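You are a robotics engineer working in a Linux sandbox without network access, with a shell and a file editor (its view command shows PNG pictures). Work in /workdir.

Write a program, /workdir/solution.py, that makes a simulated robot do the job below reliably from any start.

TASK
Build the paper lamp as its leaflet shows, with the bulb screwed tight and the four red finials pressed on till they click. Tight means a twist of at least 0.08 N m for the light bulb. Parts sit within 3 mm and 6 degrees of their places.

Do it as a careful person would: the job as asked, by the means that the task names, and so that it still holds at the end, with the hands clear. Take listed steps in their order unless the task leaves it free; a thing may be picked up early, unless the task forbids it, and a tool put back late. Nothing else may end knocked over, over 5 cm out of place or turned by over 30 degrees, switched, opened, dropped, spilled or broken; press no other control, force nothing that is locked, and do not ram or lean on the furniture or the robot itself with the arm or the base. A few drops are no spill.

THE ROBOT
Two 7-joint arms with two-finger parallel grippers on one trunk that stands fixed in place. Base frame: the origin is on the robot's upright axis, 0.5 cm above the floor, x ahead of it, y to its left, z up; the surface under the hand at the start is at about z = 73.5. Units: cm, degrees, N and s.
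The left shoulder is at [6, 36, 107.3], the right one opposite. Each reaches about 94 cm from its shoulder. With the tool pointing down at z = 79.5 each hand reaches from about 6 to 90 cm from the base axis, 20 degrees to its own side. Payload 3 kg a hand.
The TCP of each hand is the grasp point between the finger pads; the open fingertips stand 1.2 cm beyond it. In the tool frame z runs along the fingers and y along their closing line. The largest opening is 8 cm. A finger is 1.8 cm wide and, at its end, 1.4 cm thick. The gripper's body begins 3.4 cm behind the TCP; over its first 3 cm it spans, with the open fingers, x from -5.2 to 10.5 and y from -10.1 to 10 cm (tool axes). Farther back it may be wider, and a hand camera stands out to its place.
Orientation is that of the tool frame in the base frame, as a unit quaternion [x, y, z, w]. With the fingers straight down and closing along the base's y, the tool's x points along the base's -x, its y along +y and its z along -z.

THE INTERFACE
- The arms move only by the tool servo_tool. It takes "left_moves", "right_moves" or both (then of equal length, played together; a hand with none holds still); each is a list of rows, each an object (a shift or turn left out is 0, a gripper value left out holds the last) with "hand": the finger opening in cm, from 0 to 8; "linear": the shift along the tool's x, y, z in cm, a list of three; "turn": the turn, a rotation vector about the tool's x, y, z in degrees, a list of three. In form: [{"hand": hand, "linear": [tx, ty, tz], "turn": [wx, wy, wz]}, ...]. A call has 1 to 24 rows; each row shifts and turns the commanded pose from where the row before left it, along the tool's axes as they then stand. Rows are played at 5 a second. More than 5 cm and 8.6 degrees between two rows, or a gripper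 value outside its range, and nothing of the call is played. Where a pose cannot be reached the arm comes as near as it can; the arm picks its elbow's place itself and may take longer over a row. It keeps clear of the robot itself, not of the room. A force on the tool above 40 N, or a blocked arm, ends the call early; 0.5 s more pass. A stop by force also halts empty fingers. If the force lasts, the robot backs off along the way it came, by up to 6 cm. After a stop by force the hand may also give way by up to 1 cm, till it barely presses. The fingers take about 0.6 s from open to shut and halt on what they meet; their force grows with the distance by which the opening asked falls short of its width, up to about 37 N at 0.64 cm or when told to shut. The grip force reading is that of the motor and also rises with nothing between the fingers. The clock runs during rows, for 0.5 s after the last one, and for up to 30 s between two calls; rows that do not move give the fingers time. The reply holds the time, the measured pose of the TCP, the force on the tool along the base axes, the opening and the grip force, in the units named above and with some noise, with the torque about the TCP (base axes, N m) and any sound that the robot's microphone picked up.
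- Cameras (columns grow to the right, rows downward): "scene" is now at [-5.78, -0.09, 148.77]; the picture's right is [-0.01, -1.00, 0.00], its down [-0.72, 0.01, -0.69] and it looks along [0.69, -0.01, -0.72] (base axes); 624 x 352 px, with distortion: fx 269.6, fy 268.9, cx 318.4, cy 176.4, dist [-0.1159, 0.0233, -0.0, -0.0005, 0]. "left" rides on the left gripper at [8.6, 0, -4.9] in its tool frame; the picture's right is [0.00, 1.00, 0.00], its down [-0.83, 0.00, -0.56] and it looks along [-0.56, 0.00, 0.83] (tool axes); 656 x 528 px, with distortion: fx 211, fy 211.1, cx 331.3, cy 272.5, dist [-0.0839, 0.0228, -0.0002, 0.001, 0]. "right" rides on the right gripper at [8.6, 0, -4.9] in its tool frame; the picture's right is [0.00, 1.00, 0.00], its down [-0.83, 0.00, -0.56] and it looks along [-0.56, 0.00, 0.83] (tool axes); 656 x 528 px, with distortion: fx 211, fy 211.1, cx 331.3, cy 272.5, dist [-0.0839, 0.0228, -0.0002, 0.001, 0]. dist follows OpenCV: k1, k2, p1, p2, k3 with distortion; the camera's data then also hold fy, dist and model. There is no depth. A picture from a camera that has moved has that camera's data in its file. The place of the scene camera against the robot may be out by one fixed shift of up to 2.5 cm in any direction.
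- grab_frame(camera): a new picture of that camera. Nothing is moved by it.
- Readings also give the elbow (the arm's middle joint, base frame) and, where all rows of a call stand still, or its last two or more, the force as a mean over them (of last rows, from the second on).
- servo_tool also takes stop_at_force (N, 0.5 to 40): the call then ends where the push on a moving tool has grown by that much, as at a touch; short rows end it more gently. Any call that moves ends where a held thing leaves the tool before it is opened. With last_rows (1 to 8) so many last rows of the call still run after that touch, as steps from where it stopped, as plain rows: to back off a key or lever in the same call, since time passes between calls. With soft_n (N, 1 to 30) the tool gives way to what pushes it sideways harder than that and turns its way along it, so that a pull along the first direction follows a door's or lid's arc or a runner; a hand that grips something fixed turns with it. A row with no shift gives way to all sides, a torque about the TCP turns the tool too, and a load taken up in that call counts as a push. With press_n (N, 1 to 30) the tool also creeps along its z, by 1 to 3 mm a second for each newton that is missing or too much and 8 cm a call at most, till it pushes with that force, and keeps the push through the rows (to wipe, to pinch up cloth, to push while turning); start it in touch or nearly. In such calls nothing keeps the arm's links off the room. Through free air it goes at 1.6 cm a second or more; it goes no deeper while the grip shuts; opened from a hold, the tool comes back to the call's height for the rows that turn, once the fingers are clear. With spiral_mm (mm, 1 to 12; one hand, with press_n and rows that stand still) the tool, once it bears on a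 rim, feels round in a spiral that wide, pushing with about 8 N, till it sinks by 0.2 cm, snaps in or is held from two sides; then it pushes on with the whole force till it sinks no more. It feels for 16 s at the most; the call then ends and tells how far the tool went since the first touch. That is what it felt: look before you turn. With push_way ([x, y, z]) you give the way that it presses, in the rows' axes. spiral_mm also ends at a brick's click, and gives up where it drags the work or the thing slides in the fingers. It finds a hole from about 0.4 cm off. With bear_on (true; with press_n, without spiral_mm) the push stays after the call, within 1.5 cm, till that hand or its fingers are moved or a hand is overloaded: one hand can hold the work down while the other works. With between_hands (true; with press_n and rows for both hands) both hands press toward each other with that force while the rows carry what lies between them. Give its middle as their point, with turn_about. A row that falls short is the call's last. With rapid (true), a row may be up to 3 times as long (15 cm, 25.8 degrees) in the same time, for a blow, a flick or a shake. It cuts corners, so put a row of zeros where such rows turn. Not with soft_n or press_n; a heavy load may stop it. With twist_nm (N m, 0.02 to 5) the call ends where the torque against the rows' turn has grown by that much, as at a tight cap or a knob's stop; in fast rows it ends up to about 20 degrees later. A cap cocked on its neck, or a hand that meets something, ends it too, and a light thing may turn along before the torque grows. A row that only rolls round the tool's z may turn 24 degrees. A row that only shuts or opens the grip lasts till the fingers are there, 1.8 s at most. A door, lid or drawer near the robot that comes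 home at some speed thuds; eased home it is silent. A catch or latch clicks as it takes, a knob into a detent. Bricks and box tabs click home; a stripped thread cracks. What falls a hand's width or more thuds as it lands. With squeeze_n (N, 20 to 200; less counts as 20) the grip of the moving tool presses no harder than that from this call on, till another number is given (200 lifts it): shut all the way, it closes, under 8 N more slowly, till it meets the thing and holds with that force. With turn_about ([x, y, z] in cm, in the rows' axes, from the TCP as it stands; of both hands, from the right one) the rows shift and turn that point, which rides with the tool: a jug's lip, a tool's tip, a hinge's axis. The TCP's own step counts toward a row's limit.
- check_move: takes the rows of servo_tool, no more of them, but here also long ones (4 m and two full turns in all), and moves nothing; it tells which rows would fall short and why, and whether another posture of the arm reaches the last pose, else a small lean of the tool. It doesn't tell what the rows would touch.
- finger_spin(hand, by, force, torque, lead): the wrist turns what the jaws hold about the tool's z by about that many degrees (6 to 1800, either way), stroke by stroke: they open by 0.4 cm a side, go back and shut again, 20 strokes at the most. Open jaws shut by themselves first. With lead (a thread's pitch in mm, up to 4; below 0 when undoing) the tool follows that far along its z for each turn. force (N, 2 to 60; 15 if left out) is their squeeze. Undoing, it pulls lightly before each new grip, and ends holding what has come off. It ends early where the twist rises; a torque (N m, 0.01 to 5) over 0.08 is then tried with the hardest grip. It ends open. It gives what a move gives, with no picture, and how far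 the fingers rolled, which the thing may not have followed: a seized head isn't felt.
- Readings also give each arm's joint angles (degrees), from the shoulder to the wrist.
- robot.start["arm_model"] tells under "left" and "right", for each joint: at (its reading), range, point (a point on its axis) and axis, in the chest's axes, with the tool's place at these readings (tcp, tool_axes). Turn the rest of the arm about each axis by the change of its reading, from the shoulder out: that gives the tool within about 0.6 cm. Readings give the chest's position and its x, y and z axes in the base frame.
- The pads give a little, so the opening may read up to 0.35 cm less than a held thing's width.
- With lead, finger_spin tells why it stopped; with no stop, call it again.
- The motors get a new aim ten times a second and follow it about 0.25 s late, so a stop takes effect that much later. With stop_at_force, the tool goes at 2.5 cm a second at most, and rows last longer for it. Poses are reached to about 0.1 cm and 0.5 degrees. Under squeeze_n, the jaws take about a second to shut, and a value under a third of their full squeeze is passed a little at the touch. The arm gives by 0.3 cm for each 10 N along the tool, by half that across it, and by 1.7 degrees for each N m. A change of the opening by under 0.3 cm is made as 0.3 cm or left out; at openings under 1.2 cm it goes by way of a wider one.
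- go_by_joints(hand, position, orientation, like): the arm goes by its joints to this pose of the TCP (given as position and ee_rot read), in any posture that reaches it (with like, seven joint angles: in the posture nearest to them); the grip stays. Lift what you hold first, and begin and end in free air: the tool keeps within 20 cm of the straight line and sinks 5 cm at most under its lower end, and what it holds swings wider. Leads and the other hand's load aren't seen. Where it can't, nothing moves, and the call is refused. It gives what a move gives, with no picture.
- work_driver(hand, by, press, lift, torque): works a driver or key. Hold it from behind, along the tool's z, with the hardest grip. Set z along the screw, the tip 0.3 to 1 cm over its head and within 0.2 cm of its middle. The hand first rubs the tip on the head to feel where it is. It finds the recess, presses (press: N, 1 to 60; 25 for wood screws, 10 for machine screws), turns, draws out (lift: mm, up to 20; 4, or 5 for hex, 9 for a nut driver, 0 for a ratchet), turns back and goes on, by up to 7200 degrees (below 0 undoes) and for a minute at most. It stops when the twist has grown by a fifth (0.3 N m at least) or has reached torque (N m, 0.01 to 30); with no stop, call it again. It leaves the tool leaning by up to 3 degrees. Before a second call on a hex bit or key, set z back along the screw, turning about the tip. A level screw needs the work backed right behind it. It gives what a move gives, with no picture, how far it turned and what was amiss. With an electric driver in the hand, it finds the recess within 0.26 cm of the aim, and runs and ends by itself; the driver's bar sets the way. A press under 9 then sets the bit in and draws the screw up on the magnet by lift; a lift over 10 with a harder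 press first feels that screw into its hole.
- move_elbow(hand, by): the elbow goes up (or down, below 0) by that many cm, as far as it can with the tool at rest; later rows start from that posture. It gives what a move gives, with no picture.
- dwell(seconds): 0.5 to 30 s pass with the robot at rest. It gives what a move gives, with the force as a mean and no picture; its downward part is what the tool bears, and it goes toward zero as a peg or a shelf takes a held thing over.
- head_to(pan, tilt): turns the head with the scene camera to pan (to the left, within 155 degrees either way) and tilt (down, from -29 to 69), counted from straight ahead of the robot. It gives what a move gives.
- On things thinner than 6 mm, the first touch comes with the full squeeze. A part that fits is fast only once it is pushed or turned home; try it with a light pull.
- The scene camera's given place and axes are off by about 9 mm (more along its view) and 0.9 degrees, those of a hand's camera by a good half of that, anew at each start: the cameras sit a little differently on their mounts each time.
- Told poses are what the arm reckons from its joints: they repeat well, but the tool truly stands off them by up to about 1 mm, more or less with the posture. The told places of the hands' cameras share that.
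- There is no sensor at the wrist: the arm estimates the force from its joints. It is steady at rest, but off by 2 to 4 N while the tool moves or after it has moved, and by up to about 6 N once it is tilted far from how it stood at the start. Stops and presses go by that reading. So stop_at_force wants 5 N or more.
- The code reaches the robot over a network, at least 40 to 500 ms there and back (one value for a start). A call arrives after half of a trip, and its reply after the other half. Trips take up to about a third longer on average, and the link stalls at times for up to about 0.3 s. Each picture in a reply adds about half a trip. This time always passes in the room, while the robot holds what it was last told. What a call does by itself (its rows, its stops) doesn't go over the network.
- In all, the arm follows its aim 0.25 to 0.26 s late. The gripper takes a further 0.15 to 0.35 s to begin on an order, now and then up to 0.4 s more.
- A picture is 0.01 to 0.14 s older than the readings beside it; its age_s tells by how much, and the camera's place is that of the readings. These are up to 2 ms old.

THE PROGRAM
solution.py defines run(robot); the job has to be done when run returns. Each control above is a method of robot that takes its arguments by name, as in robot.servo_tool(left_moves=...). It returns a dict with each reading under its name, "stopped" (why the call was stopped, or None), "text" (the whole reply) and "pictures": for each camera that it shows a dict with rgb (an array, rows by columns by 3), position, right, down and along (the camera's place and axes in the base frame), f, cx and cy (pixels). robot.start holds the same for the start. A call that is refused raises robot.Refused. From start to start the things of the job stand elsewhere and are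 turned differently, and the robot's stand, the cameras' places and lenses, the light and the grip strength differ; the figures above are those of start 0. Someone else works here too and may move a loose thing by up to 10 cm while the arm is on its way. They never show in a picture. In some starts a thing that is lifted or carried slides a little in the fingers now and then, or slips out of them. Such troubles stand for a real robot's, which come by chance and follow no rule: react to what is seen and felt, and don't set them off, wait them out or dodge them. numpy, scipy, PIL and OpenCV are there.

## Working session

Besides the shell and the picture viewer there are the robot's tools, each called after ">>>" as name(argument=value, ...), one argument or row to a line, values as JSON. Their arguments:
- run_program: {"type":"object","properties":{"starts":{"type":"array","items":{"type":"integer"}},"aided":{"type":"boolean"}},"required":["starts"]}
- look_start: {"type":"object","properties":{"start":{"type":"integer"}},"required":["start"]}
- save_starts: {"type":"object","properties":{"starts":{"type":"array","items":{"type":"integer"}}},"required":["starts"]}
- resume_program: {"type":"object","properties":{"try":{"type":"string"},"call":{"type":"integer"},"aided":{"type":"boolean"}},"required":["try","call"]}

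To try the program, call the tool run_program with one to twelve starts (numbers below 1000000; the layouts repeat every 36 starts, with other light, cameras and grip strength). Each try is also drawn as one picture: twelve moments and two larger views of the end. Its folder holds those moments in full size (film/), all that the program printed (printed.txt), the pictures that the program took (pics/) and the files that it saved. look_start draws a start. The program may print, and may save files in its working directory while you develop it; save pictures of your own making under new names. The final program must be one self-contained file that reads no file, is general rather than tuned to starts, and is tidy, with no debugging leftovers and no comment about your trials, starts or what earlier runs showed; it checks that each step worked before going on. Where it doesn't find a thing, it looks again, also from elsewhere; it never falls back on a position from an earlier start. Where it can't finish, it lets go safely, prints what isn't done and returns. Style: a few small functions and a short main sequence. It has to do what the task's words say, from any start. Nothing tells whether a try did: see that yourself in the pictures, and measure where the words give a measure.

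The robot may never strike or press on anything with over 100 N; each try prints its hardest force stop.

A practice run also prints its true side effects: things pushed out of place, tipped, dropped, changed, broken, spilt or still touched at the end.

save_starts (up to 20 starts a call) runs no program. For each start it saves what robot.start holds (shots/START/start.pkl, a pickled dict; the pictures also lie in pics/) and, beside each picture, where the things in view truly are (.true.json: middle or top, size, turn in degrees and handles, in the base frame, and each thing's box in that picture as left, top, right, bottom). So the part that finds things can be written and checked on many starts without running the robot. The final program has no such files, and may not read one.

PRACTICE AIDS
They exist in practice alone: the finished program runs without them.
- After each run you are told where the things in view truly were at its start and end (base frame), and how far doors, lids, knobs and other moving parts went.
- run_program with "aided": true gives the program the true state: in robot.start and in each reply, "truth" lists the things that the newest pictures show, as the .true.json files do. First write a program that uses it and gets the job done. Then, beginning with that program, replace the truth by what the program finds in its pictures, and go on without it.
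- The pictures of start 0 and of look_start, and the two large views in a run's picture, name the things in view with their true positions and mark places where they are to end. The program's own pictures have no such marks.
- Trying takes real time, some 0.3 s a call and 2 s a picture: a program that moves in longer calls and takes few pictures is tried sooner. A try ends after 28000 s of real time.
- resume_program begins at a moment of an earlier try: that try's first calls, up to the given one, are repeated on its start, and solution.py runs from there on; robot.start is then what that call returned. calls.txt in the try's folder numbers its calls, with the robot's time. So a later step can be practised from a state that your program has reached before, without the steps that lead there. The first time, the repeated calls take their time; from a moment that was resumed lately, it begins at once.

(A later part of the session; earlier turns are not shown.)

>>> run_program(
  starts=[235,236,237,238,239,240,241,242,243,244,245,246],
)

```text
start 235: the program ran to its end; ended at 1044 s after 561 calls; force stops 0; side effects: none; picture: runs/050_start235/film.png
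truly, at the start (base frame, cm): lamp plinth middle [67.4, 10.5, 77.2], turned 10.0 degrees; grooved post middle [67.6, 47.1, 84.1], turned -80.0 degrees; grooved post middle [68.7, 41.0, 84.1], turned 10.0 degrees; grooved post middle [69.7, 34.9, 84.1], turned 10.0 degrees; grooved post middle [70.7, 28.8, 84.1], turned -80.0 degrees; paper panel middle [70.5, -2.8, 82.0], turned -170.0 degrees; paper panel middle [71.5, -8.4, 82.0], turned -170.0 degrees; paper panel middle [72.4, -13.9, 82.0], turned -170.0 degrees; paper panel middle [73.4, -19.4, 82.0], turned -170.0 degrees; top frame middle [46.8, 44.3, 75.2], turned 60.0 degrees; light bulb middle [65.3, 23.3, 76.0], turned -167.0 degrees; red finial middle [54.6, 20.1, 75.8], turned 14.0 degrees; red finial middle [63.4, -21.2, 75.8], turned -133.0 degrees; red finial middle [47.9, 5.2, 75.8], turned -88.0 degrees; red finial middle [68.7, -29.3, 74.9], turned -15.0 degrees; blue work board middle [61.8, 12.7, 74.9], turned -80.0 degrees
truly, at the end (base frame, cm): lamp plinth middle [67.2, 10.6, 77.2], turned 9.0 degrees; grooved post middle [60.2, 15.7, 85.8], turned -81.0 degrees; grooved post middle [62.1, 3.5, 85.8], turned 9.0 degrees; grooved post middle [72.4, 17.7, 85.8], turned -171.0 degrees; grooved post middle [74.4, 5.4, 85.8], turned 99.0 degrees; paper panel middle [73.4, 11.6, 85.3], turned 99.0 degrees; paper panel middle [68.3, 4.5, 85.3], turned -171.0 degrees; paper panel middle [66.3, 16.7, 85.3], turned -171.0 degrees; paper panel middle [61.2, 9.6, 85.3], turned -81.0 degrees; top frame middle [67.2, 10.5, 93.5], turned 99.0 degrees; red finial middle [74.4, 5.4, 95.5], turned 78.0 degrees; red finial middle [62.1, 3.5, 95.5], turned 46.0 degrees; red finial middle [72.4, 17.7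, 95.5], turned -89.0 degrees; red finial middle [60.2, 15.7, 95.5], turned -76.0 degrees; folded yellow t-shirt middle [73.3, -48.1, 76.7], turned -79.0 degrees; folded yellow t-shirt middle [73.5, -47.7, 74.6], turned -82.0 degrees
The lamp is built.

start 236: the program ran to its end; ended at 1813 s after 961 calls; force stops 0; side effects: none; picture: runs/050_start236/film.png
truly, at the start (base frame, cm): lamp plinth middle [72.0, 21.0, 77.1], turned -77.0 degrees; grooved post middle [72.0, 54.8, 84.0], turned -77.0 degrees; grooved post middle [73.3, 48.8, 84.0], turned 13.0 degrees; grooved post middle [74.7, 42.7, 84.0], turned 13.0 degrees; grooved post middle [76.1, 36.7, 84.0], turned -77.0 degrees; paper panel middle [77.7, 5.1, 81.9], turned -167.0 degrees; paper panel middle [78.9, -0.4, 81.9], turned -167.0 degrees; paper panel middle [80.2, -5.8, 81.9], turned -167.0 degrees; paper panel middle [81.4, -11.3, 81.9], turned -167.0 degrees; top frame middle [51.5, 51.7, 75.1], turned 25.0 degrees; light bulb middle [51.7, 37.1, 75.9], turned -80.0 degrees; red finial middle [58.2, -7.0, 75.7], turned 124.0 degrees; red finial middle [54.6, 18.4, 75.7], turned 130.0 degrees; red finial middle [67.4, -5.0, 75.7], turned -10.0 degrees; red finial middle [71.9, -14.3, 75.7], turned 25.0 degrees; blue work board middle [68.1, 20.1, 74.8], turned -77.0 degrees
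truly, at the end (base frame, cm): lamp plinth middle [71.9, 21.0, 77.1], turned -77.0 degrees; grooved post middle [64.5, 25.6, 85.7], turned -77.0 degrees; grooved post middle [67.4, 13.6, 85.7], turned 13.0 degrees; grooved post middle [76.6, 28.5, 85.7], turned -167.0 degrees; grooved post middle [79.4, 16.4, 85.7], turned 103.0 degrees; paper panel middle [78.0, 22.5, 85.2], turned 103.0 degrees; paper panel middle [73.4, 15.0, 85.2], turned -167.0 degrees; paper panel middle [70.6, 27.0, 85.2], turned 13.0 degrees; paper panel middle [66.0, 19.6, 85.2], turned -77.0 degrees; top frame middle [72.0, 21.0, 93.4], turned 103.0 degrees; red finial middle [67.4, 13.6, 95.4], turned -56.0 degrees; red finial middle [79.4, 16.4, 95.4], turned -84.0 degrees; red finial middle [76.6, 28.5, 95.4], turned -161.0 degrees; red finial middle [64.5, 25.6, 95.4], turned -35.0 degrees; folded yellow t-shirt middle [82.9, -40.0, 76.6], turned -76.0 degrees; folded yellow t-shirt middle [83.1, -39.5, 74.5], turned -79.0 degrees
Trying again: the post is not in the left hand.
Trying again: the left hand has no clear way.
The lamp is built.

start 237: the program ran to its end; ended at 1118 s after 602 calls; force stops 0; side effects: none; picture: runs/050_start237/film.png
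truly, at the start (base frame, cm): lamp plinth middle [69.7, -4.9, 77.5], turned 99.0 degrees; grooved post middle [84.4, 28.2, 84.4], turned -89.0 degrees; grooved post middle [84.5, 22.0, 84.4], turned 1.0 degrees; grooved post middle [84.7, 15.8, 84.4], turned 1.0 degrees; grooved post middle [84.8, 9.6, 84.4], turned -89.0 degrees; paper panel middle [80.1, -21.7, 82.4], turned -179.0 degrees; paper panel middle [80.3, -27.3, 82.4], turned -179.0 degrees; paper panel middle [80.4, -32.9, 82.4], turned -179.0 degrees; paper panel middle [80.6, -38.5, 82.4], turned -179.0 degrees; top frame middle [70.4, 29.5, 75.6], turned -104.0 degrees; light bulb middle [68.9, -17.8, 76.4], turned 125.0 degrees; red finial middle [65.0, -36.3, 76.1], turned -41.0 degrees; red finial middle [73.8, -40.5, 76.1], turned 2.0 degrees; red finial middle [60.2, -37.9, 76.1], turned -30.0 degrees; red finial middle [65.8, -41.6, 76.1], turned 41.0 degrees
truly, at the end (base frame, cm): lamp plinth middle [69.7, -4.8, 77.5], turned 99.0 degrees; grooved post middle [62.6, 0.4, 86.1], turned -81.0 degrees; grooved post middle [64.5, -11.9, 86.1], turned 9.0 degrees; grooved post middle [76.7, -10.0, 86.1], turned 99.0 degrees; grooved post middle [74.9, 2.2, 86.1], turned -171.0 degrees; paper panel middle [75.8, -3.9, 85.6], turned 99.0 degrees; paper panel middle [70.6, -11.0, 85.6], turned 9.0 degrees; paper panel middle [63.5, -5.7, 85.6], turned -82.0 degrees; top frame middle [69.7, -4.8, 93.9], turned -171.0 degrees; light bulb middle [69.7, -4.8, 81.9], turned 87.0 degrees; red finial middle [76.7, -10.0, 96.0], turned -126.0 degrees; red finial middle [64.5, -11.9, 95.9], turned 41.0 degrees; red finial middle [74.9, 2.2, 95.9], turned 127.0 degrees; red finial middle [62.6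, 0.4, 95.9], turned -12.0 degrees; folded yellow t-shirt middle [76.4, -66.9, 77.1], turned -87.0 degrees; folded yellow t-shirt middle [76.7, -66.5, 75.0], turned -90.0 degrees
The lamp is built.

start 238: the program ran to its end; ended at 1222 s after 421 calls; force stops 0; side effects: none; picture: runs/050_start238/film.png
truly, at the start (base frame, cm): lamp plinth middle [49.3, 2.2, 76.6], turned -84.0 degrees; grooved post middle [53.2, 35.8, 83.5], turned -84.0 degrees; grooved post middle [53.8, 29.6, 83.5], turned 6.0 degrees; grooved post middle [54.5, 23.5, 83.5], turned 6.0 degrees; grooved post middle [55.2, 17.3, 83.5], turned -84.0 degrees; paper panel middle [53.0, -14.3, 81.4], turned -174.0 degrees; paper panel middle [53.6, -19.8, 81.4], turned -174.0 degrees; paper panel middle [54.2, -25.4, 81.4], turned -174.0 degrees; paper panel middle [54.8, -31.0, 81.4], turned -174.0 degrees; top frame middle [37.7, 38.5, 74.7], turned -109.0 degrees; light bulb middle [32.8, 6.5, 75.5], turned 156.0 degrees; red finial middle [43.1, -32.5, 75.2], turned 146.0 degrees; red finial middle [35.3, -8.2, 75.2], turned 94.0 degrees; red finial middle [35.9, -4.3, 75.2], turned 76.0 degrees; red finial middle [36.6, -24.9, 75.2], turned -6.0 degrees; paper lamp leaflet middle [76.7, 6.5, 86.3], turned -95.0 degrees
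truly, at the end (base frame, cm): lamp plinth middle [49.3, 2.1, 76.6], turned -84.0 degrees; grooved post middle [43.8, -4.7, 85.2], turned 6.0 degrees; grooved post middle [54.8, 9.0, 85.2], turned -174.0 degrees; grooved post middle [56.1, -3.3, 85.2], turned 96.0 degrees; grooved post middle [50.7, 22.0, 75.2], turned -175.0 degrees; paper panel middle [53.0, -14.3, 81.4], turned -174.0 degrees; paper panel middle [53.6, -19.9, 81.4], turned -174.0 degrees; paper panel middle [54.2, -25.4, 81.4], turned -174.0 degrees; paper panel middle [54.8, -31.0, 81.4], turned -174.0 degrees; top frame middle [37.7, 38.5, 74.7], turned -109.0 degrees; light bulb middle [49.3, 2.1, 80.9], turned -19.0 degrees; red finial middle [43.1, -32.5, 75.2], turned 146.0 degrees; red finial middle [35.3, -8.2, 75.2], turned 94.0 degrees; red finial middle [35.9, -4.3, 75.2], turned 76.0 degrees; red finial middle [36.6, -24.9, 75.2], turned -6.0 degrees; folded yellow t-shirt middle [53.0, -59.7, 76.1], turned -83.0 degrees
Trying again: the post is not in the left hand.
Trying again: a post lies where no hand can take it.
Trying again: the fingers met something by the post.
Trying again: a post lies where no hand can take it.
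Trying again: a post lies where no hand can take it.
Trying again: a post lies where no hand can take it.
Trying again: a post lies where no hand can take it.
Trying again: a post lies where no hand can take it.
Trying again: a post lies where no hand can take it.
Trying again: a post lies where no hand can take it.
Trying again: a post lies where no hand can take it.
Stopping: a post lies where no hand can take it. Not done: post, panel, frame, finial.

start 239: the program ran to its end; ended at 1348 s after 610 calls; force stops 0; side effects: none; picture: runs/050_start239/film.png
truly, at the start (base frame, cm): lamp plinth middle [55.1, 4.9, 77.3], turned 3.0 degrees; grooved post middle [67.6, 40.7, 84.2], turned -85.0 degrees; grooved post middle [68.1, 34.6, 84.2], turned 5.0 degrees; grooved post middle [68.6, 28.4, 84.2], turned 5.0 degrees; grooved post middle [69.1, 22.2, 84.2], turned -85.0 degrees; paper panel middle [66.1, -9.3, 82.1], turned -175.0 degrees; paper panel middle [66.6, -14.9, 82.1], turned -175.0 degrees; paper panel middle [67.0, -20.5, 82.1], turned -175.0 degrees; paper panel middle [67.5, -26.0, 82.1], turned -175.0 degrees; top frame middle [47.1, 40.5, 75.4], turned 164.0 degrees; light bulb middle [52.9, 16.4, 76.2], turned 23.0 degrees; red finial middle [45.0, -15.7, 75.9], turned 70.0 degrees; red finial middle [43.0, -1.4, 75.9], turned -84.0 degrees; red finial middle [59.5, -33.2, 75.0], turned -80.0 degrees; blue work board middle [58.8, 6.9, 75.0], turned -85.0 degrees; paper lamp leaflet middle [86.5, 15.3, 87.0], turned -84.0 degrees
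truly, at the end (base frame, cm): lamp plinth middle [55.1, 4.8, 77.3], turned 2.0 degrees; grooved post middle [48.6, 10.8, 85.9], turned -88.0 degrees; grooved post middle [49.2, -1.6, 85.9], turned 2.0 degrees; grooved post middle [61.0, 11.3, 85.9], turned -178.0 degrees; paper panel middle [61.4, 5.1, 85.4], turned 93.0 degrees; paper panel middle [55.4, -1.3, 85.4], turned -178.0 degrees; paper panel middle [54.8, 11.1, 85.4], turned -178.0 degrees; paper panel middle [48.9, 4.6, 85.4], turned -87.0 degrees; top frame middle [55.0, 4.8, 93.7], turned 93.0 degrees; light bulb middle [55.1, 4.8, 81.6], turned 131.0 degrees; red finial middle [61.0, 11.3, 95.6], turned -111.0 degrees; red finial middle [48.6, 10.8, 95.8], turned -179.0 degrees; red finial middle [61.6, -1.1, 95.8], turned -170.0 degrees; red finial middle [49.2, -1.6, 95.6], turned -51.0 degrees; folded yellow t-shirt middle [64.9, -54.7, 76.8], turned -84.0 degrees; folded yellow t-shirt middle [65.2, -54.2, 74.8], turned -87.0 degrees
Trying again: the bulb does not go in.
Trying again: the post is not in the left hand.
The lamp is built.

start 240: the program ran to its end; ended at 1385 s after 833 calls; force stops 0; side effects: none; picture: runs/050_start240/film.png
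truly, at the start (base frame, cm): lamp plinth middle [75.3, -11.4, 76.6], turned -91.0 degrees; grooved post middle [83.5, 21.4, 83.5], turned -91.0 degrees; grooved post middle [83.4, 15.2, 83.5], turned -1.0 degrees; grooved post middle [83.3, 9.0, 83.5], turned -1.0 degrees; grooved post middle [83.1, 2.8, 83.5], turned -91.0 degrees; paper panel middle [76.9, -28.2, 81.4], turned 179.0 degrees; paper panel middle [76.8, -33.8, 81.4], turned 179.0 degrees; paper panel middle [76.7, -39.4, 81.4], turned 179.0 degrees; paper panel middle [76.6, -45.0, 81.4], turned 179.0 degrees; top frame middle [65.2, 21.5, 74.6], turned 13.0 degrees; light bulb middle [55.0, -7.6, 75.2], turned 119.0 degrees; red finial middle [59.8, -3.6, 75.2], turned -54.0 degrees; red finial middle [67.5, -27.4, 75.2], turned -7.0 degrees; red finial middle [74.8, -22.9, 75.2], turned 78.0 degrees; blue work board middle [71.3, -11.3, 74.3], turned -91.0 degrees
truly, at the end (base frame, cm): lamp plinth middle [75.3, -11.4, 76.6], turned -91.0 degrees; grooved post middle [69.0, -17.5, 85.2], turned -1.0 degrees; grooved post middle [69.3, -5.1, 85.2], turned -91.0 degrees; grooved post middle [81.3, -17.8, 85.2], turned 89.0 degrees; grooved post middle [81.6, -5.4, 85.2], turned 179.0 degrees; paper panel middle [81.5, -11.6, 84.7], turned -91.0 degrees; paper panel middle [75.5, -5.3, 84.7], turned 179.0 degrees; paper panel middle [75.2, -17.7, 84.7], turned 178.0 degrees; paper panel middle [69.2, -11.4, 84.7], turned -91.0 degrees; top frame middle [75.3, -11.4, 92.9], turned 89.0 degrees; light bulb middle [75.3, -11.4, 80.9], turned -101.0 degrees; red finial middle [81.6, -5.4, 94.9], turned 37.0 degrees; red finial middle [81.4, -17.8, 95.0], turned -96.0 degrees; red finial middle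 [69.3, -5.1, 95.0], turned -64.0 degrees; red finial middle [69.0, -17.5, 94.9], turned 110.0 degrees; folded yellow t-shirt middle [71.1, -73.2, 76.1], turned -90.0 degrees
Trying again: the post is not in the left hand.
Trying again: the panel is not in the right hand.
The lamp is built.

start 241: the program ran to its end; ended at 979 s after 562 calls; force stops 0; side effects: none; picture: runs/050_start241/film.png
truly, at the start (base frame, cm): lamp plinth middle [65.8, 11.2, 76.9], turned -78.0 degrees; grooved post middle [66.4, 45.0, 83.8], turned -78.0 degrees; grooved post middle [67.6, 38.9, 83.8], turned 12.0 degrees; grooved post middle [68.9, 32.9, 83.8], turned 12.0 degrees; grooved post middle [70.2, 26.8, 83.8], turned -78.0 degrees; paper panel middle [71.2, -4.8, 81.8], turned -168.0 degrees; paper panel middle [72.4, -10.3, 81.8], turned -168.0 degrees; paper panel middle [73.5, -15.8, 81.8], turned -168.0 degrees; paper panel middle [74.7, -21.3, 81.8], turned -168.0 degrees; top frame middle [50.7, 46.7, 75.0], turned -100.0 degrees; light bulb middle [49.8, 16.6, 75.8], turned 102.0 degrees; red finial middle [70.3, -25.5, 75.5], turned 9.0 degrees; red finial middle [47.7, -1.0, 75.5], turned 136.0 degrees; red finial middle [50.3, 2.9, 75.5], turned -120.0 degrees; red finial middle [51.0, -3.6, 75.5], turned -69.0 degrees; folded yellow t-shirt middle [75.7, -50.0, 76.5], turned -77.0 degrees
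truly, at the end (base frame, cm): lamp plinth middle [65.7, 11.2, 76.9], turned -78.0 degrees; grooved post middle [58.4, 16.0, 85.5], turned -78.0 degrees; grooved post middle [60.9, 3.8, 85.5], turned 12.0 degrees; grooved post middle [70.5, 18.6, 85.5], turned -166.0 degrees; grooved post middle [73.1, 6.4, 85.5], turned 101.0 degrees; paper panel middle [71.9, 12.5, 85.0], turned 102.0 degrees; paper panel middle [67.0, 5.1, 85.0], turned -168.0 degrees; paper panel middle [64.5, 17.3, 85.0], turned -168.0 degrees; paper panel middle [59.7, 9.9, 85.0], turned -78.0 degrees; top frame middle [65.7, 11.2, 93.3], turned -168.0 degrees; light bulb middle [65.7, 11.2, 81.3], turned 47.0 degrees; red finial middle [58.4, 16.0, 95.4], turned 9.0 degrees; red finial middle [60.9, 3.8, 95.3], turned 108.0 degrees; red finial middle [73.1, 6.4, 95.4], turned 30.0 degrees; red finial middle [70.5, 18.6, 95.3], turned 135.0 degrees; folded yellow t-shirt middle [75.7, -50.0, 76.5], turned -77.0 degrees
The lamp is built.

start 242: the program ran to its end; ended at 998 s after 512 calls; force stops 0; side effects: none; picture: runs/050_start242/film.png
truly, at the start (base frame, cm): lamp plinth middle [53.0, -1.5, 78.1], turned 89.0 degrees; grooved post middle [68.2, 33.1, 85.0], turned -90.0 degrees; grooved post middle [68.2, 26.9, 85.0], turned 0.0 degrees; grooved post middle [68.2, 20.7, 85.0], turned 0.0 degrees; grooved post middle [68.2, 14.5, 85.0], turned -90.0 degrees; paper panel middle [62.7, -16.7, 82.9], turned 180.0 degrees; paper panel middle [62.7, -22.3, 82.9], turned 180.0 degrees; paper panel middle [62.7, -27.9, 82.9], turned 180.0 degrees; paper panel middle [62.7, -33.5, 82.9], turned 180.0 degrees; top frame middle [45.2, 33.7, 76.2],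 turned -172.0 degrees; light bulb middle [72.6, 32.0, 77.0], turned -75.0 degrees; red finial middle [51.7, -28.1, 76.7], turned -96.0 degrees; red finial middle [53.0, -32.9, 76.7], turned 156.0 degrees; red finial middle [68.3, -8.4, 76.7], turned 161.0 degrees; red finial middle [49.9, -40.2, 75.8], turned -30.0 degrees; blue work board middle [56.7, 0.1, 75.8], turned -90.0 degrees
truly, at the end (base frame, cm): lamp plinth middle [53.0, -1.5, 78.1], turned 89.0 degrees; grooved post middle [46.6, -7.6, 86.7], turned -1.0 degrees; grooved post middle [46.9, 4.8, 86.7], turned -91.0 degrees; grooved post middle [59.1, -7.8, 86.7], turned 89.0 degrees; grooved post middle [59.3, 4.6, 86.7], turned 179.0 degrees; paper panel middle [59.2, -1.6, 86.2], turned -91.0 degrees; paper panel middle [53.1, 4.8, 86.2], turned 179.0 degrees; paper panel middle [46.7, -1.3, 86.2], turned -91.0 degrees; top frame middle [53.0, -1.5, 94.5], turned 179.0 degrees; light bulb middle [53.0, -1.5, 82.4], turned -134.0 degrees; red finial middle [59.1, -7.8, 96.5], turned -126.0 degrees; red finial middle [46.9, 4.8, 96.5], turned -115.0 degrees; red finial middle [59.3, 4.6, 96.5], turned 159.0 degrees; red finial middle [46.6, -7.6, 96.5], turned -1.0 degrees; folded yellow t-shirt middle [57.8, -61.8, 77.7], turned -89.0 degrees; folded yellow t-shirt middle [58.1, -61.4, 75.6], turned -91.0 degrees
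The lamp is built.

start 243: the program ran to its end; ended at 985 s after 529 calls; force stops 0; side effects: none; picture: runs/050_start243/film.png
truly, at the start (base frame, cm): lamp plinth middle [68.2, -7.2, 76.9], turned 91.0 degrees; grooved post middle [82.0, 25.5, 83.8], turned -99.0 degrees; grooved post middle [81.0, 19.3, 83.8], turned -9.0 degrees; grooved post middle [79.9, 13.2, 83.8], turned -9.0 degrees; grooved post middle [78.9, 7.1, 83.8], turned -99.0 degrees; paper panel middle [68.4, -22.7, 81.7], turned 171.0 degrees; paper panel middle [67.5, -28.3, 81.7], turned 171.0 degrees; paper panel middle [66.6, -33.8, 81.7], turned 171.0 degrees; paper panel middle [65.7, -39.3, 81.7], turned 171.0 degrees; top frame middle [64.5, 21.3, 75.0], turned 12.0 degrees; light bulb middle [54.6, 5.5, 75.8], turned -105.0 degrees; red finial middle [46.8, -27.8, 75.5], turned -173.0 degrees; red finial middle [52.5, 0.2, 75.5], turned 141.0 degrees; red finial middle [47.8, -14.3, 75.5], turned 94.0 degrees; red finial middle [53.9, -11.7, 75.5], turned 151.0 degrees; blue work board middle [65.2, -5.2, 74.6], turned -99.0 degrees
truly, at the end (base frame, cm): lamp plinth middle [68.2, -7.2, 76.9], turned 91.0 degrees; grooved post middle [61.9, -1.2, 85.5], turned -89.0 degrees; grooved post middle [62.1, -13.6, 85.5], turned 1.0 degrees; grooved post middle [74.3, -0.9, 85.5], turned -178.0 degrees; grooved post middle [74.5, -13.3, 85.5], turned 91.0 degrees; paper panel middle [74.4, -7.1, 85.0], turned -89.0 degrees; paper panel middle [68.4, -13.4, 85.0], turned -179.0 degrees; paper panel middle [68.1, -1.1, 85.0], turned -179.0 degrees; paper panel middle [62.0, -7.4, 85.0], turned -89.0 degrees; top frame middle [68.2, -7.3, 93.3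], turned -89.0 degrees; light bulb middle [68.2, -7.2, 81.2], turned -67.0 degrees; red finial middle [61.9, -1.2, 95.3], turned -72.0 degrees; red finial middle [74.3, -0.9, 95.3], turned 153.0 degrees; red finial middle [62.1, -13.5, 95.4], turned 135.0 degrees; red finial middle [74.5, -13.3, 95.3], turned 132.0 degrees; folded yellow t-shirt middle [56.3, -66.5, 76.5], turned -98.0 degrees
The lamp is built.

start 244: the program ran to its end; ended at 1717 s after 890 calls; force stops 0; side effects: none; picture: runs/050_start244/film.png
truly, at the start (base frame, cm): lamp plinth middle [47.2, 5.1, 78.1], turned 8.0 degrees; grooved post middle [61.6, 42.5, 85.0], turned -77.0 degrees; grooved post middle [62.9, 36.5, 85.0], turned 13.0 degrees; grooved post middle [64.3, 30.4, 85.0], turned 13.0 degrees; grooved post middle [65.6, 24.4, 85.0], turned -77.0 degrees; paper panel middle [67.1, -7.2, 82.9], turned -167.0 degrees; paper panel middle [68.3, -12.7, 82.9], turned -167.0 degrees; paper panel middle [69.5, -18.2, 82.9], turned -167.0 degrees; paper panel middle [70.8, -23.6, 82.9], turned -167.0 degrees; top frame middle [49.0, 39.8, 76.1], turned -176.0 degrees; light bulb middle [57.7, 21.4, 76.9], turned -117.0 degrees; red finial middle [53.9, -6.9, 76.7], turned 129.0 degrees; red finial middle [59.2, 8.7, 76.7], turned 55.0 degrees; red finial middle [58.8, -20.7, 76.7], turned -5.0 degrees; blue work board middle [57.6, 7.8, 75.8], turned -77.0 degrees; paper lamp leaflet middle [89.4, 10.9, 87.8], turned -83.0 degrees
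truly, at the end (base frame, cm): lamp plinth middle [47.2, 5.1, 78.1], turned 8.0 degrees; grooved post middle [40.2, 10.3, 86.7], turned -83.0 degrees; grooved post middle [41.9, -1.9, 86.7], turned 8.0 degrees; grooved post middle [52.5, 12.1, 86.7], turned -172.0 degrees; grooved post middle [54.1, -0.2, 86.7], turned 97.0 degrees; paper panel middle [53.3, 6.0, 86.2], turned -82.0 degrees; paper panel middle [47.9, -1.1, 86.2], turned -172.0 degrees; paper panel middle [74.2, 4.5, 75.7], turned 176.0 degrees; paper panel middle [46.4, 11.2, 86.2], turned -172.0 degrees; top frame middle [49.0, 39.8, 76.1], turned -176.0 degrees; light bulb middle [47.2, 5.1, 82.4], turned 53.0 degrees; red finial middle [52.7, -26.5, 76.7], turned 144.0 degrees; red finial middle [76.3, -25.8, 76.7], turned 102.0 degrees; red finial middle [60.1, 24.4, 76.7], turned 70.0 degrees; red finial middle [57.5, -27.5, 76.7], turned 55.0 degrees; folded yellow t-shirt middle [72.2, -52.3, 77.6], turned -76.0 degrees
Trying again: the panel is not in the right hand.
Trying again: a panel lies where no hand can take it.
Trying again: a panel lies where no hand can take it.
Trying again: a panel lies where no hand can take it.
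Trying again: a panel lies where no hand can take it.
Trying again: a panel lies where no hand can take it.
Trying again: a panel lies where no hand can take it.
Trying again: a panel lies where no hand can take it.
Trying again: a panel lies where no hand can take it.
Trying again: a panel lies where no hand can take it.
Trying again: a panel lies where no hand can take it.
Stopping: a panel lies where no hand can take it. Not done: panel, frame, finial.

start 245: the program ran to its end; ended at 1180 s after 598 calls; force stops 0; side effects: none; picture: runs/050_start245/film.png
truly, at the start (base frame, cm): lamp plinth middle [51.2, -3.5, 78.5], turned 79.0 degrees; grooved post middle [75.6, 27.1, 85.4], turned -95.0 degrees; grooved post middle [75.1, 20.9, 85.4], turned -5.0 degrees; grooved post middle [74.6, 14.7, 85.4], turned -5.0 degrees; grooved post middle [74.1, 8.6, 85.4], turned -95.0 degrees; paper panel middle [66.1, -22.0, 83.3], turned 175.0 degrees; paper panel middle [65.6, -27.6, 83.3], turned 175.0 degrees; paper panel middle [65.2, -33.2, 83.3], turned 175.0 degrees; paper panel middle [64.7, -38.8, 83.3], turned 175.0 degrees; top frame middle [56.5, 28.0, 76.5], turned -152.0 degrees; light bulb middle [65.5, 10.6, 77.3], turned 69.0 degrees; red finial middle [71.6, -1.3, 77.1], turned -130.0 degrees; red finial middle [64.5, -41.7, 77.1], turned 163.0 degrees; red finial middle [42.6, -34.6, 77.1], turned -172.0 degrees; blue work board middle [61.5, -4.8, 76.2], turned -95.0 degrees; folded yellow t-shirt middle [57.6, -66.6, 78.0], turned -93.0 degrees
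truly, at the end (base frame, cm): lamp plinth middle [51.2, -3.5, 78.5], turned 79.0 degrees; grooved post middle [43.9, -8.4, 87.1], turned -12.0 degrees; grooved post middle [46.3, 3.8, 87.1], turned -101.0 degrees; grooved post middle [56.1, -10.8, 87.1], turned 79.0 degrees; grooved post middle [58.5, 1.4, 87.1], turned 169.0 degrees; paper panel middle [57.2, -4.7, 86.6], turned -101.0 degrees; paper panel middle [52.4, 2.5, 86.6], turned 169.0 degrees; paper panel middle [50.0, -9.6, 86.6], turned -11.0 degrees; paper panel middle [45.1, -2.3, 86.6], turned -101.0 degrees; top frame middle [51.1, -3.6, 94.8], turned -101.0 degrees; red finial middle [58.4, 1.4, 96.8], turned -46.0 degrees; red finial middle [46.3, 3.8, 96.8], turned -113.0 degrees; red finial middle [56.1, -10.8, 96.8], turned 91.0 degrees; red finial middle [43.9, -8.4, 96.8], turned -101.0 degrees; folded yellow t-shirt middle [57.6, -66.6, 78.0], turned -93.0 degrees; folded yellow t-shirt middle [57.9, -66.2, 75.9], turned -96.0 degrees
The lamp is built.

start 246: the program ran to its end; ended at 1980 s after 1001 calls; force stops 0; side effects: none; picture: runs/050_start246/film.png
truly, at the start (base frame, cm): lamp plinth middle [70.2, 7.1, 77.4], turned -84.0 degrees; grooved post middle [74.2, 40.7, 84.3], turned -84.0 degrees; grooved post middle [74.9, 34.5, 84.3], turned 6.0 degrees; grooved post middle [75.5, 28.4, 84.3], turned 6.0 degrees; grooved post middle [76.2, 22.2, 84.3], turned -84.0 degrees; paper panel middle [73.9, -9.3, 82.2], turned -174.0 degrees; paper panel middle [74.5, -14.9, 82.2], turned -174.0 degrees; paper panel middle [75.1, -20.5, 82.2], turned -174.0 degrees; paper panel middle [75.6, -26.1, 82.2], turned -174.0 degrees; top frame middle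 [55.1, 39.6, 75.4], turned 58.0 degrees; light bulb middle [66.2, 20.6, 76.2], turned -9.0 degrees; red finial middle [51.3, -13.3, 76.0], turned 40.0 degrees; red finial middle [64.9, -25.2, 76.0], turned 71.0 degrees; red finial middle [55.6, -26.8, 76.0], turned 12.0 degrees; red finial middle [58.0, -33.9, 75.1], turned 161.0 degrees; blue work board middle [66.2, 6.7, 75.1], turned -84.0 degrees
truly, at the end (base frame, cm): lamp plinth middle [70.1, 7.1, 77.4], turned -85.0 degrees; grooved post middle [63.3, 12.7, 86.0], turned -84.0 degrees; grooved post middle [64.5, 0.4, 86.0], turned 4.0 degrees; grooved post middle [75.7, 13.9, 86.0], turned -175.0 degrees; paper panel middle [76.3, 7.6, 85.5], turned 95.0 degrees; paper panel middle [70.7, 1.0, 85.5], turned -175.0 degrees; paper panel middle [69.6, 13.3, 85.5], turned -175.0 degrees; paper panel middle [64.0, 6.6, 85.5], turned -84.0 degrees; top frame middle [70.1, 7.1, 93.7], turned -175.0 degrees; red finial middle [76.9, 1.5, 95.7], turned 8.0 degrees; red finial middle [75.7, 13.9, 95.8], turned -169.0 degrees; red finial middle [64.5, 0.4, 95.8], turned 131.0 degrees; red finial middle [63.3, 12.7, 95.7], turned -84.0 degrees; folded yellow t-shirt middle [73.7, -54.7, 76.9], turned -83.0 degrees; folded yellow t-shirt middle [74.0, -54.3, 74.8], turned -85.0 degrees
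Trying again: the post is not in the left hand.
Trying again: a post lies where no hand can take it.
Trying again: the post is not in the left hand.
The lamp is built.
```

View /workdir/runs/050_start238/film.png

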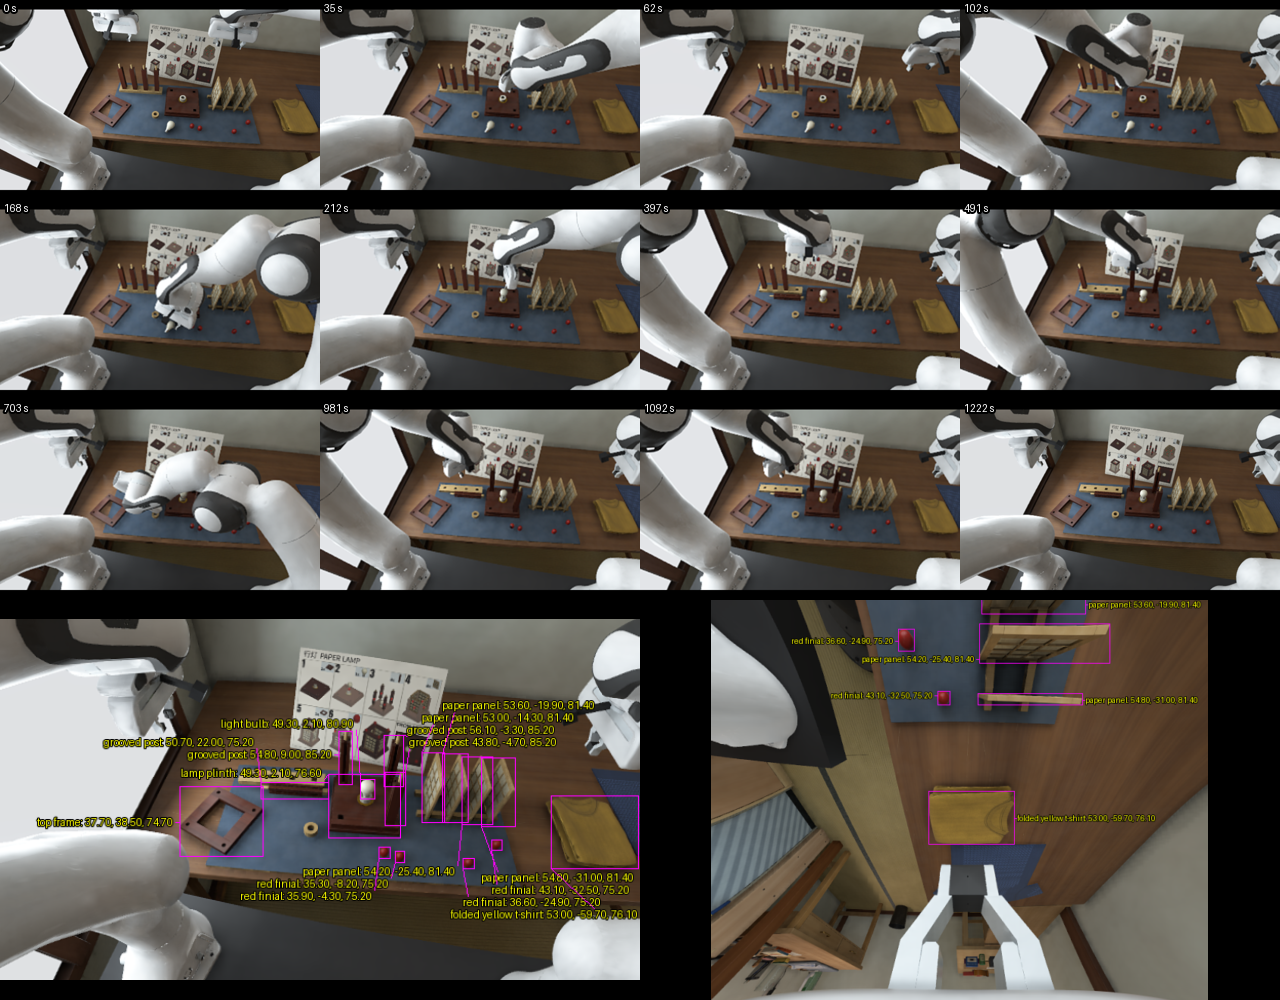

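View /workdir/runs/050_start244/film.png

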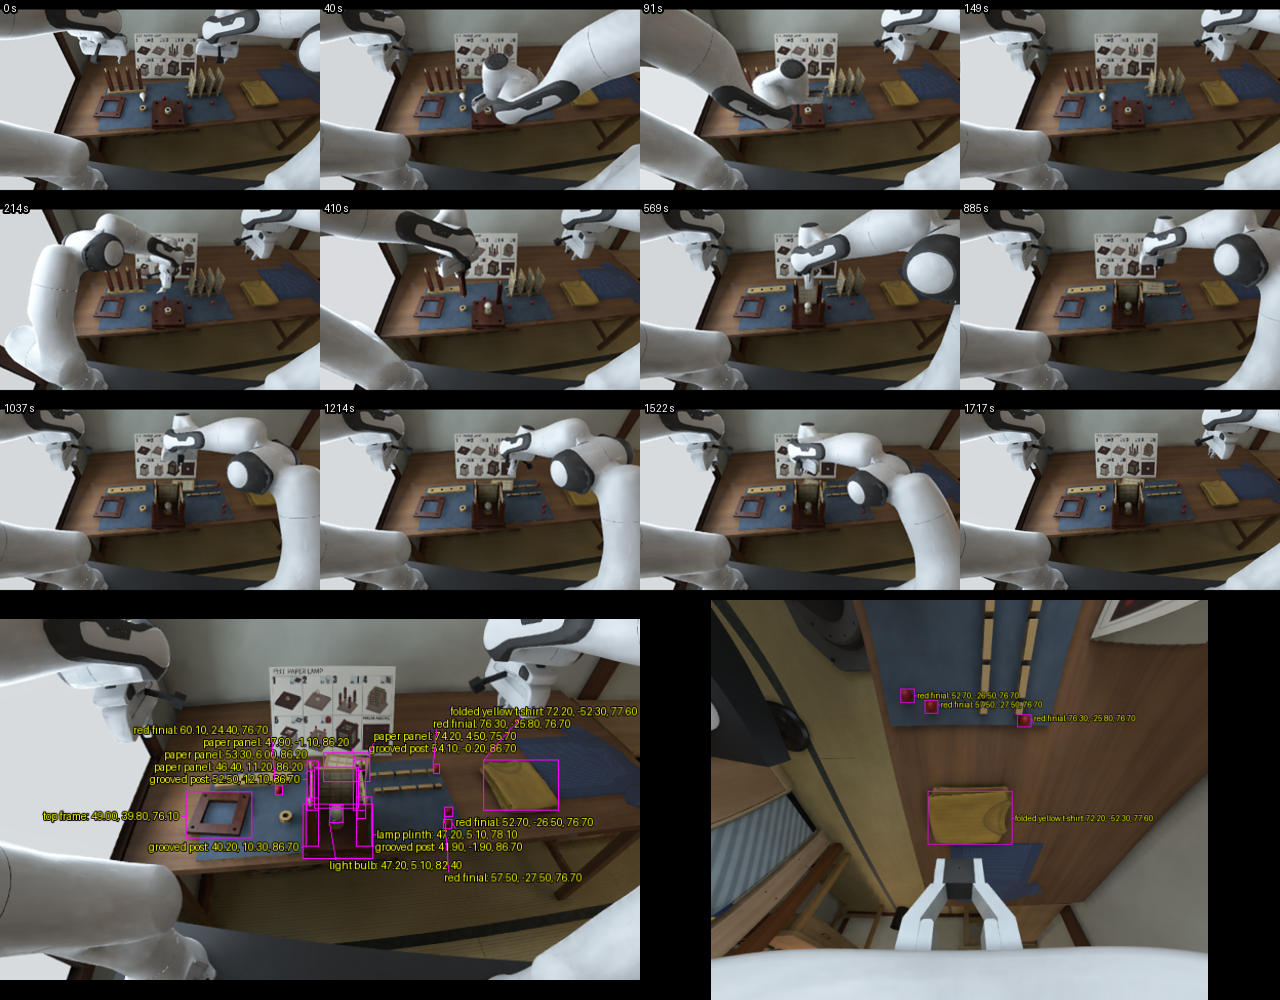

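```bash
cd /workdir && cp solution.py dev/final_050.py && cp -r src dev/src_050; ls runs/050_start238 runs/050_start238/film; ls runs/050_start238/pics | wc -l; ls dev; cat dev/tail.py
```

```text
runs/050_start238:
calls.txt
film
film.png
pics
printed.txt
solution.py

runs/050_start238/film:
00_0s.png
01_35s.png
02_62s.png
03_102s.png
04_168s.png
05_212s.png
06_397s.png
07_491s.png
08_703s.png
09_981s.png
10_1092s.png
11_1222s.png
206
M5.pkl
all.txt
ba.py
base0.py
bs.py
build.py
bulbs.pkl
by.py
c1.py
c2.py
c3.py
c4.py
c5.py
cal.pkl
col.py
e1.py
e10.py
e11.py
e2.py
e3.py
e4.py
e5.py
e6.py
e7.py
e8.py
e9.py
ed.py
er.py
ev.py
f_with_draw_near.txt
final_048.py
final_050.py
fv.py
g1.py
geo.py
gp.py
h1.py
ins.py
kin.py
lay.py
lf.py
lg.sh
m.png
m1.py
m2.py
m3.py
m4.py
m5.py
m6.py
m7.py
mk.py
ml.npy
mont.py
off.py
p1.txt
p2.txt
p3.py
p4.py
p5.py
p6.py
p7.py
plantest.py
pt.sh
q.py
q1.py
q2.py
q3.py
q4.py
q5.py
s1.py
s2.py
s3.py
s4.py
s5.py
s6.py
sh1.py
show.sh
sl.py
src_036
src_043
src_047
src_048
src_050
st.py
t_collect.py
t_drop.py
t_fine.py
t_gb.py
t_grid.py
t_o.py
t_p.py
t_q.py
t_x.py
t_y.py
tail.py
tr.py
truth.py
v1.py
w12.pkl
w20.pkl
w23.pkl
w8.pkl
w9.pkl
ws.py
z.png


# ======================= development logging (not part of the program)
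import pickle as _pk, traceback as _tb, time as _time
import warnings as _w;_w.filterwarnings('ignore',message='Gimbal')
np.set_printoptions(precision=2, suppress=True, linewidth=220)
_L=open('log.txt','w');_F=[];_S={};_G=dict(n=0,pics=0,w=None,clock=0)
def _log(*a): print(f"[{_G['n']}]",*a,file=_L,flush=True)
def _xyz(T): return np.r_[T[:3,3],Rotation.from_matrix(T[:3,:3]).as_euler('ZYX',degrees=True)]
class _Robot:
    def __init__(s,r): s.r=r;s.start=dict(r.start);s.Refused=r.Refused
    def __getattr__(s,name):
        def f(**k):
            if _G['w'] and _G['w'].plinth in _G['w'].things:_S[_G['n']]=_state(_G['w'])
            rep=getattr(s.r,name)(**k);_G['n']+=1;_G['clock']=rep.get('clock',_G['clock'])
            if name=='grab_frame':
                p=rep['pictures'][k['camera']];p['id']=_G['n'];cv2.imwrite(f"v{_G['n']}.jpg",np.asarray(p['rgb'])[...,::-1],[cv2.IMWRITE_JPEG_QUALITY,98,cv2.IMWRITE_JPEG_SAMPLING_FACTOR,0x111111])
                if 'truth' in rep:_S[('truth',_G['n'])]=rep['truth']
            else:
                h=k.get('hand') or ('left' if 'left_moves' in k else 'right')
                extra={a:b for a,b in rep.items() if not a.startswith(('left','right','chest','head','stopped')) and a not in('text','pictures','clock','truth','stopped')}
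                _log(name[:5],h[0],f"t{_G['clock']:.0f}",len(k.get(h+'_moves',[])),k.get('stop_at_force',''),rep.get(h+'_position'),'F',rep.get(h+'_contact_force'),'w',rep.get(h+'_grip_width'),'j3',rep.get(h+'_joint angles',[0]*3)[2],(rep.get('stopped') or '').replace('stopped in ','').replace('the force on the tool changed by as much','F').replace(' hand)',')')[:28],extra or '',f"gap{_G['st'].part.T[2,3]-_G['st'].place.T[2,3]:.2f}" if k.get('stop_at_force') and 'st' in _G and _G['st'].part.held else '')
            return rep
        return f
def _state(w):
    ix=lambda b:None if b is None else b.name if isinstance(b,Arm) else w.things.index(b)
    return dict(things=[(t.name,t.local.copy(),ix(t.base),(t.lost,t.done)) for t in w.things],arms=[{k:v for k,v in vars(a).items() if k in('mount','told_mount','opening','parked')} for a in w.arms])
_fit=fit
def fit(world,thing,views,spread,*a,**k):
    T0=thing.T.copy();P=thing.pivot();others=[(t.name,t.T.copy(),t.base is thing) for t in world.things if t is not thing]
    vs=[dict(pic={x:y for x,y in v.picture.items() if x!='rgb'},T=v.tool,w=v.width,cam=v.arm.name,mount=v.arm.mount) for v in views]
    r=_fit(world,thing,views,spread,*a,**k)
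    _F.append(dict(name=thing.name,T0=T0,T=thing.T.copy(),spread=spread,held=isinstance(thing.base,Arm),others=others,views=vs,r=r))
    if not _G.get('q'):_log(f'   fit#{len(_F)-1}',thing.name,'held'*isinstance(thing.base,Arm),len(views),f'{r:.2f}',_xyz(inv(P)@thing.T@inv(T0)@P))
    return r
_vi=View.__init__
def _v2(s,arm,p): _vi(s,arm,p);s.width=arm.width
View.__init__=_v2
_transfer=transfer
def transfer(world,st):
    _S[_G['n']]=_state(world);ln=lambda T:round(np.degrees(np.arccos(min(1,-T[2,2]))))
    m=f"{st.part.name[:4]}@{_G['n']}{st.arm.name[0]}{ln(st.part.T@st.grasp)}/{ln(st.place.T@st.grasp)}"+'*'*(not st.place.seated);_G['st']=st
    _log('=====',m,world.on_board(st.part.T),'->',world.on_board(st.place.T),'grasp',_xyz(st.grasp@DOWN).round(1))
    _transfer(world,st)
_search=search
def search(world,thing):
    try:_search(world,thing)
    finally:
        tr=[t for k in list(_S)[::-1] if isinstance(k,tuple) and k[1]>_G['n']-9 for t in _S[k] if thing.name in t['name']]
        c=apply(thing.T,[[0,0,dict(finial=1.25,post=9.45,panel=7.45,frame=.7,bulb=3.29,plinth=2.58,board=0)[thing.name]]])[0]
        t=min(tr,key=lambda t:norm(t['centre']-c)) if tr else None
        _log('SEARCHED',thing.name,'LOST'*thing.lost,world.on_board(pose(*c)),f'tilt{np.degrees(np.arccos(thing.T[2,2].clip(-1,1))):.0f}',t and f"err {norm(t['centre']-c):.1f} true tilt {t['tilt']}")
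_lf=locate_fallen
def locate_fallen(world,part,views):
    n=len(_F);_G['q']=1;r=_lf(world,part,views);_G['q']=0;del _F[n+1:];_log('LOCATE',f'#{n}',part.name,len(views),f'{r:.2f}');return r
_push=push;SHAPES['wall']=SHAPES['room']
def push(world,st):
    _log('===== SLIDE',st.part.name,st.arm.name,world.on_board(pose(*st.part.middle)),'->',world.on_board(pose(*st.place.middle)));_push(world,st)
_survey=survey
def survey(w):
    _G['w']=w
    if not _RESUME: return _survey(w)
    n,S=_pk.loads(_RESUME);_G['n']+=n
    w.things=[Thing(a,b) for a,b,_,_ in S['things']];A={a.name:a for a in w.arms}
    for t,(_,_,b,seat) in zip(w.things,S['things']): t.base=None if b is None else A.get(b) or w.things[b];t.lost,t.done=seat if isinstance(seat,tuple) else (False,seat is not None)
    w.board,w.plinth=w.named('board')[0],w.named('plinth')[0]
    for a,d in zip(w.arms,S['arms']): vars(a).update(d);a.load=next((t for t in w.things if t.base is a),None)
class Trouble(Exception):
    def __init__(s,m): super().__init__(m);_log('TROUBLE',m,[f.name for f in _tb.extract_stack()[-6:-1]])
_run=run
def run(robot):
    r=_Robot(robot);t0=_time.process_time()
    if _RESUME: r.start['pictures']={h:r.grab_frame(camera=h)['pictures'][h] for h in('left','right')}
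    try: _run(r)
    except Exception as e: _log(_tb.format_exc());print('\nEXC',repr(e)[:200],[f'{f.name}:{f.lineno}' for f in _tb.extract_tb(e.__traceback__)][-4:])
    print(f"END calls {_G['n']} clock {_G['clock']:.0f} cpu {_time.process_time()-t0:.0f}")
    _pk.dump((_F,_S),open('dump.pkl','wb'))
```

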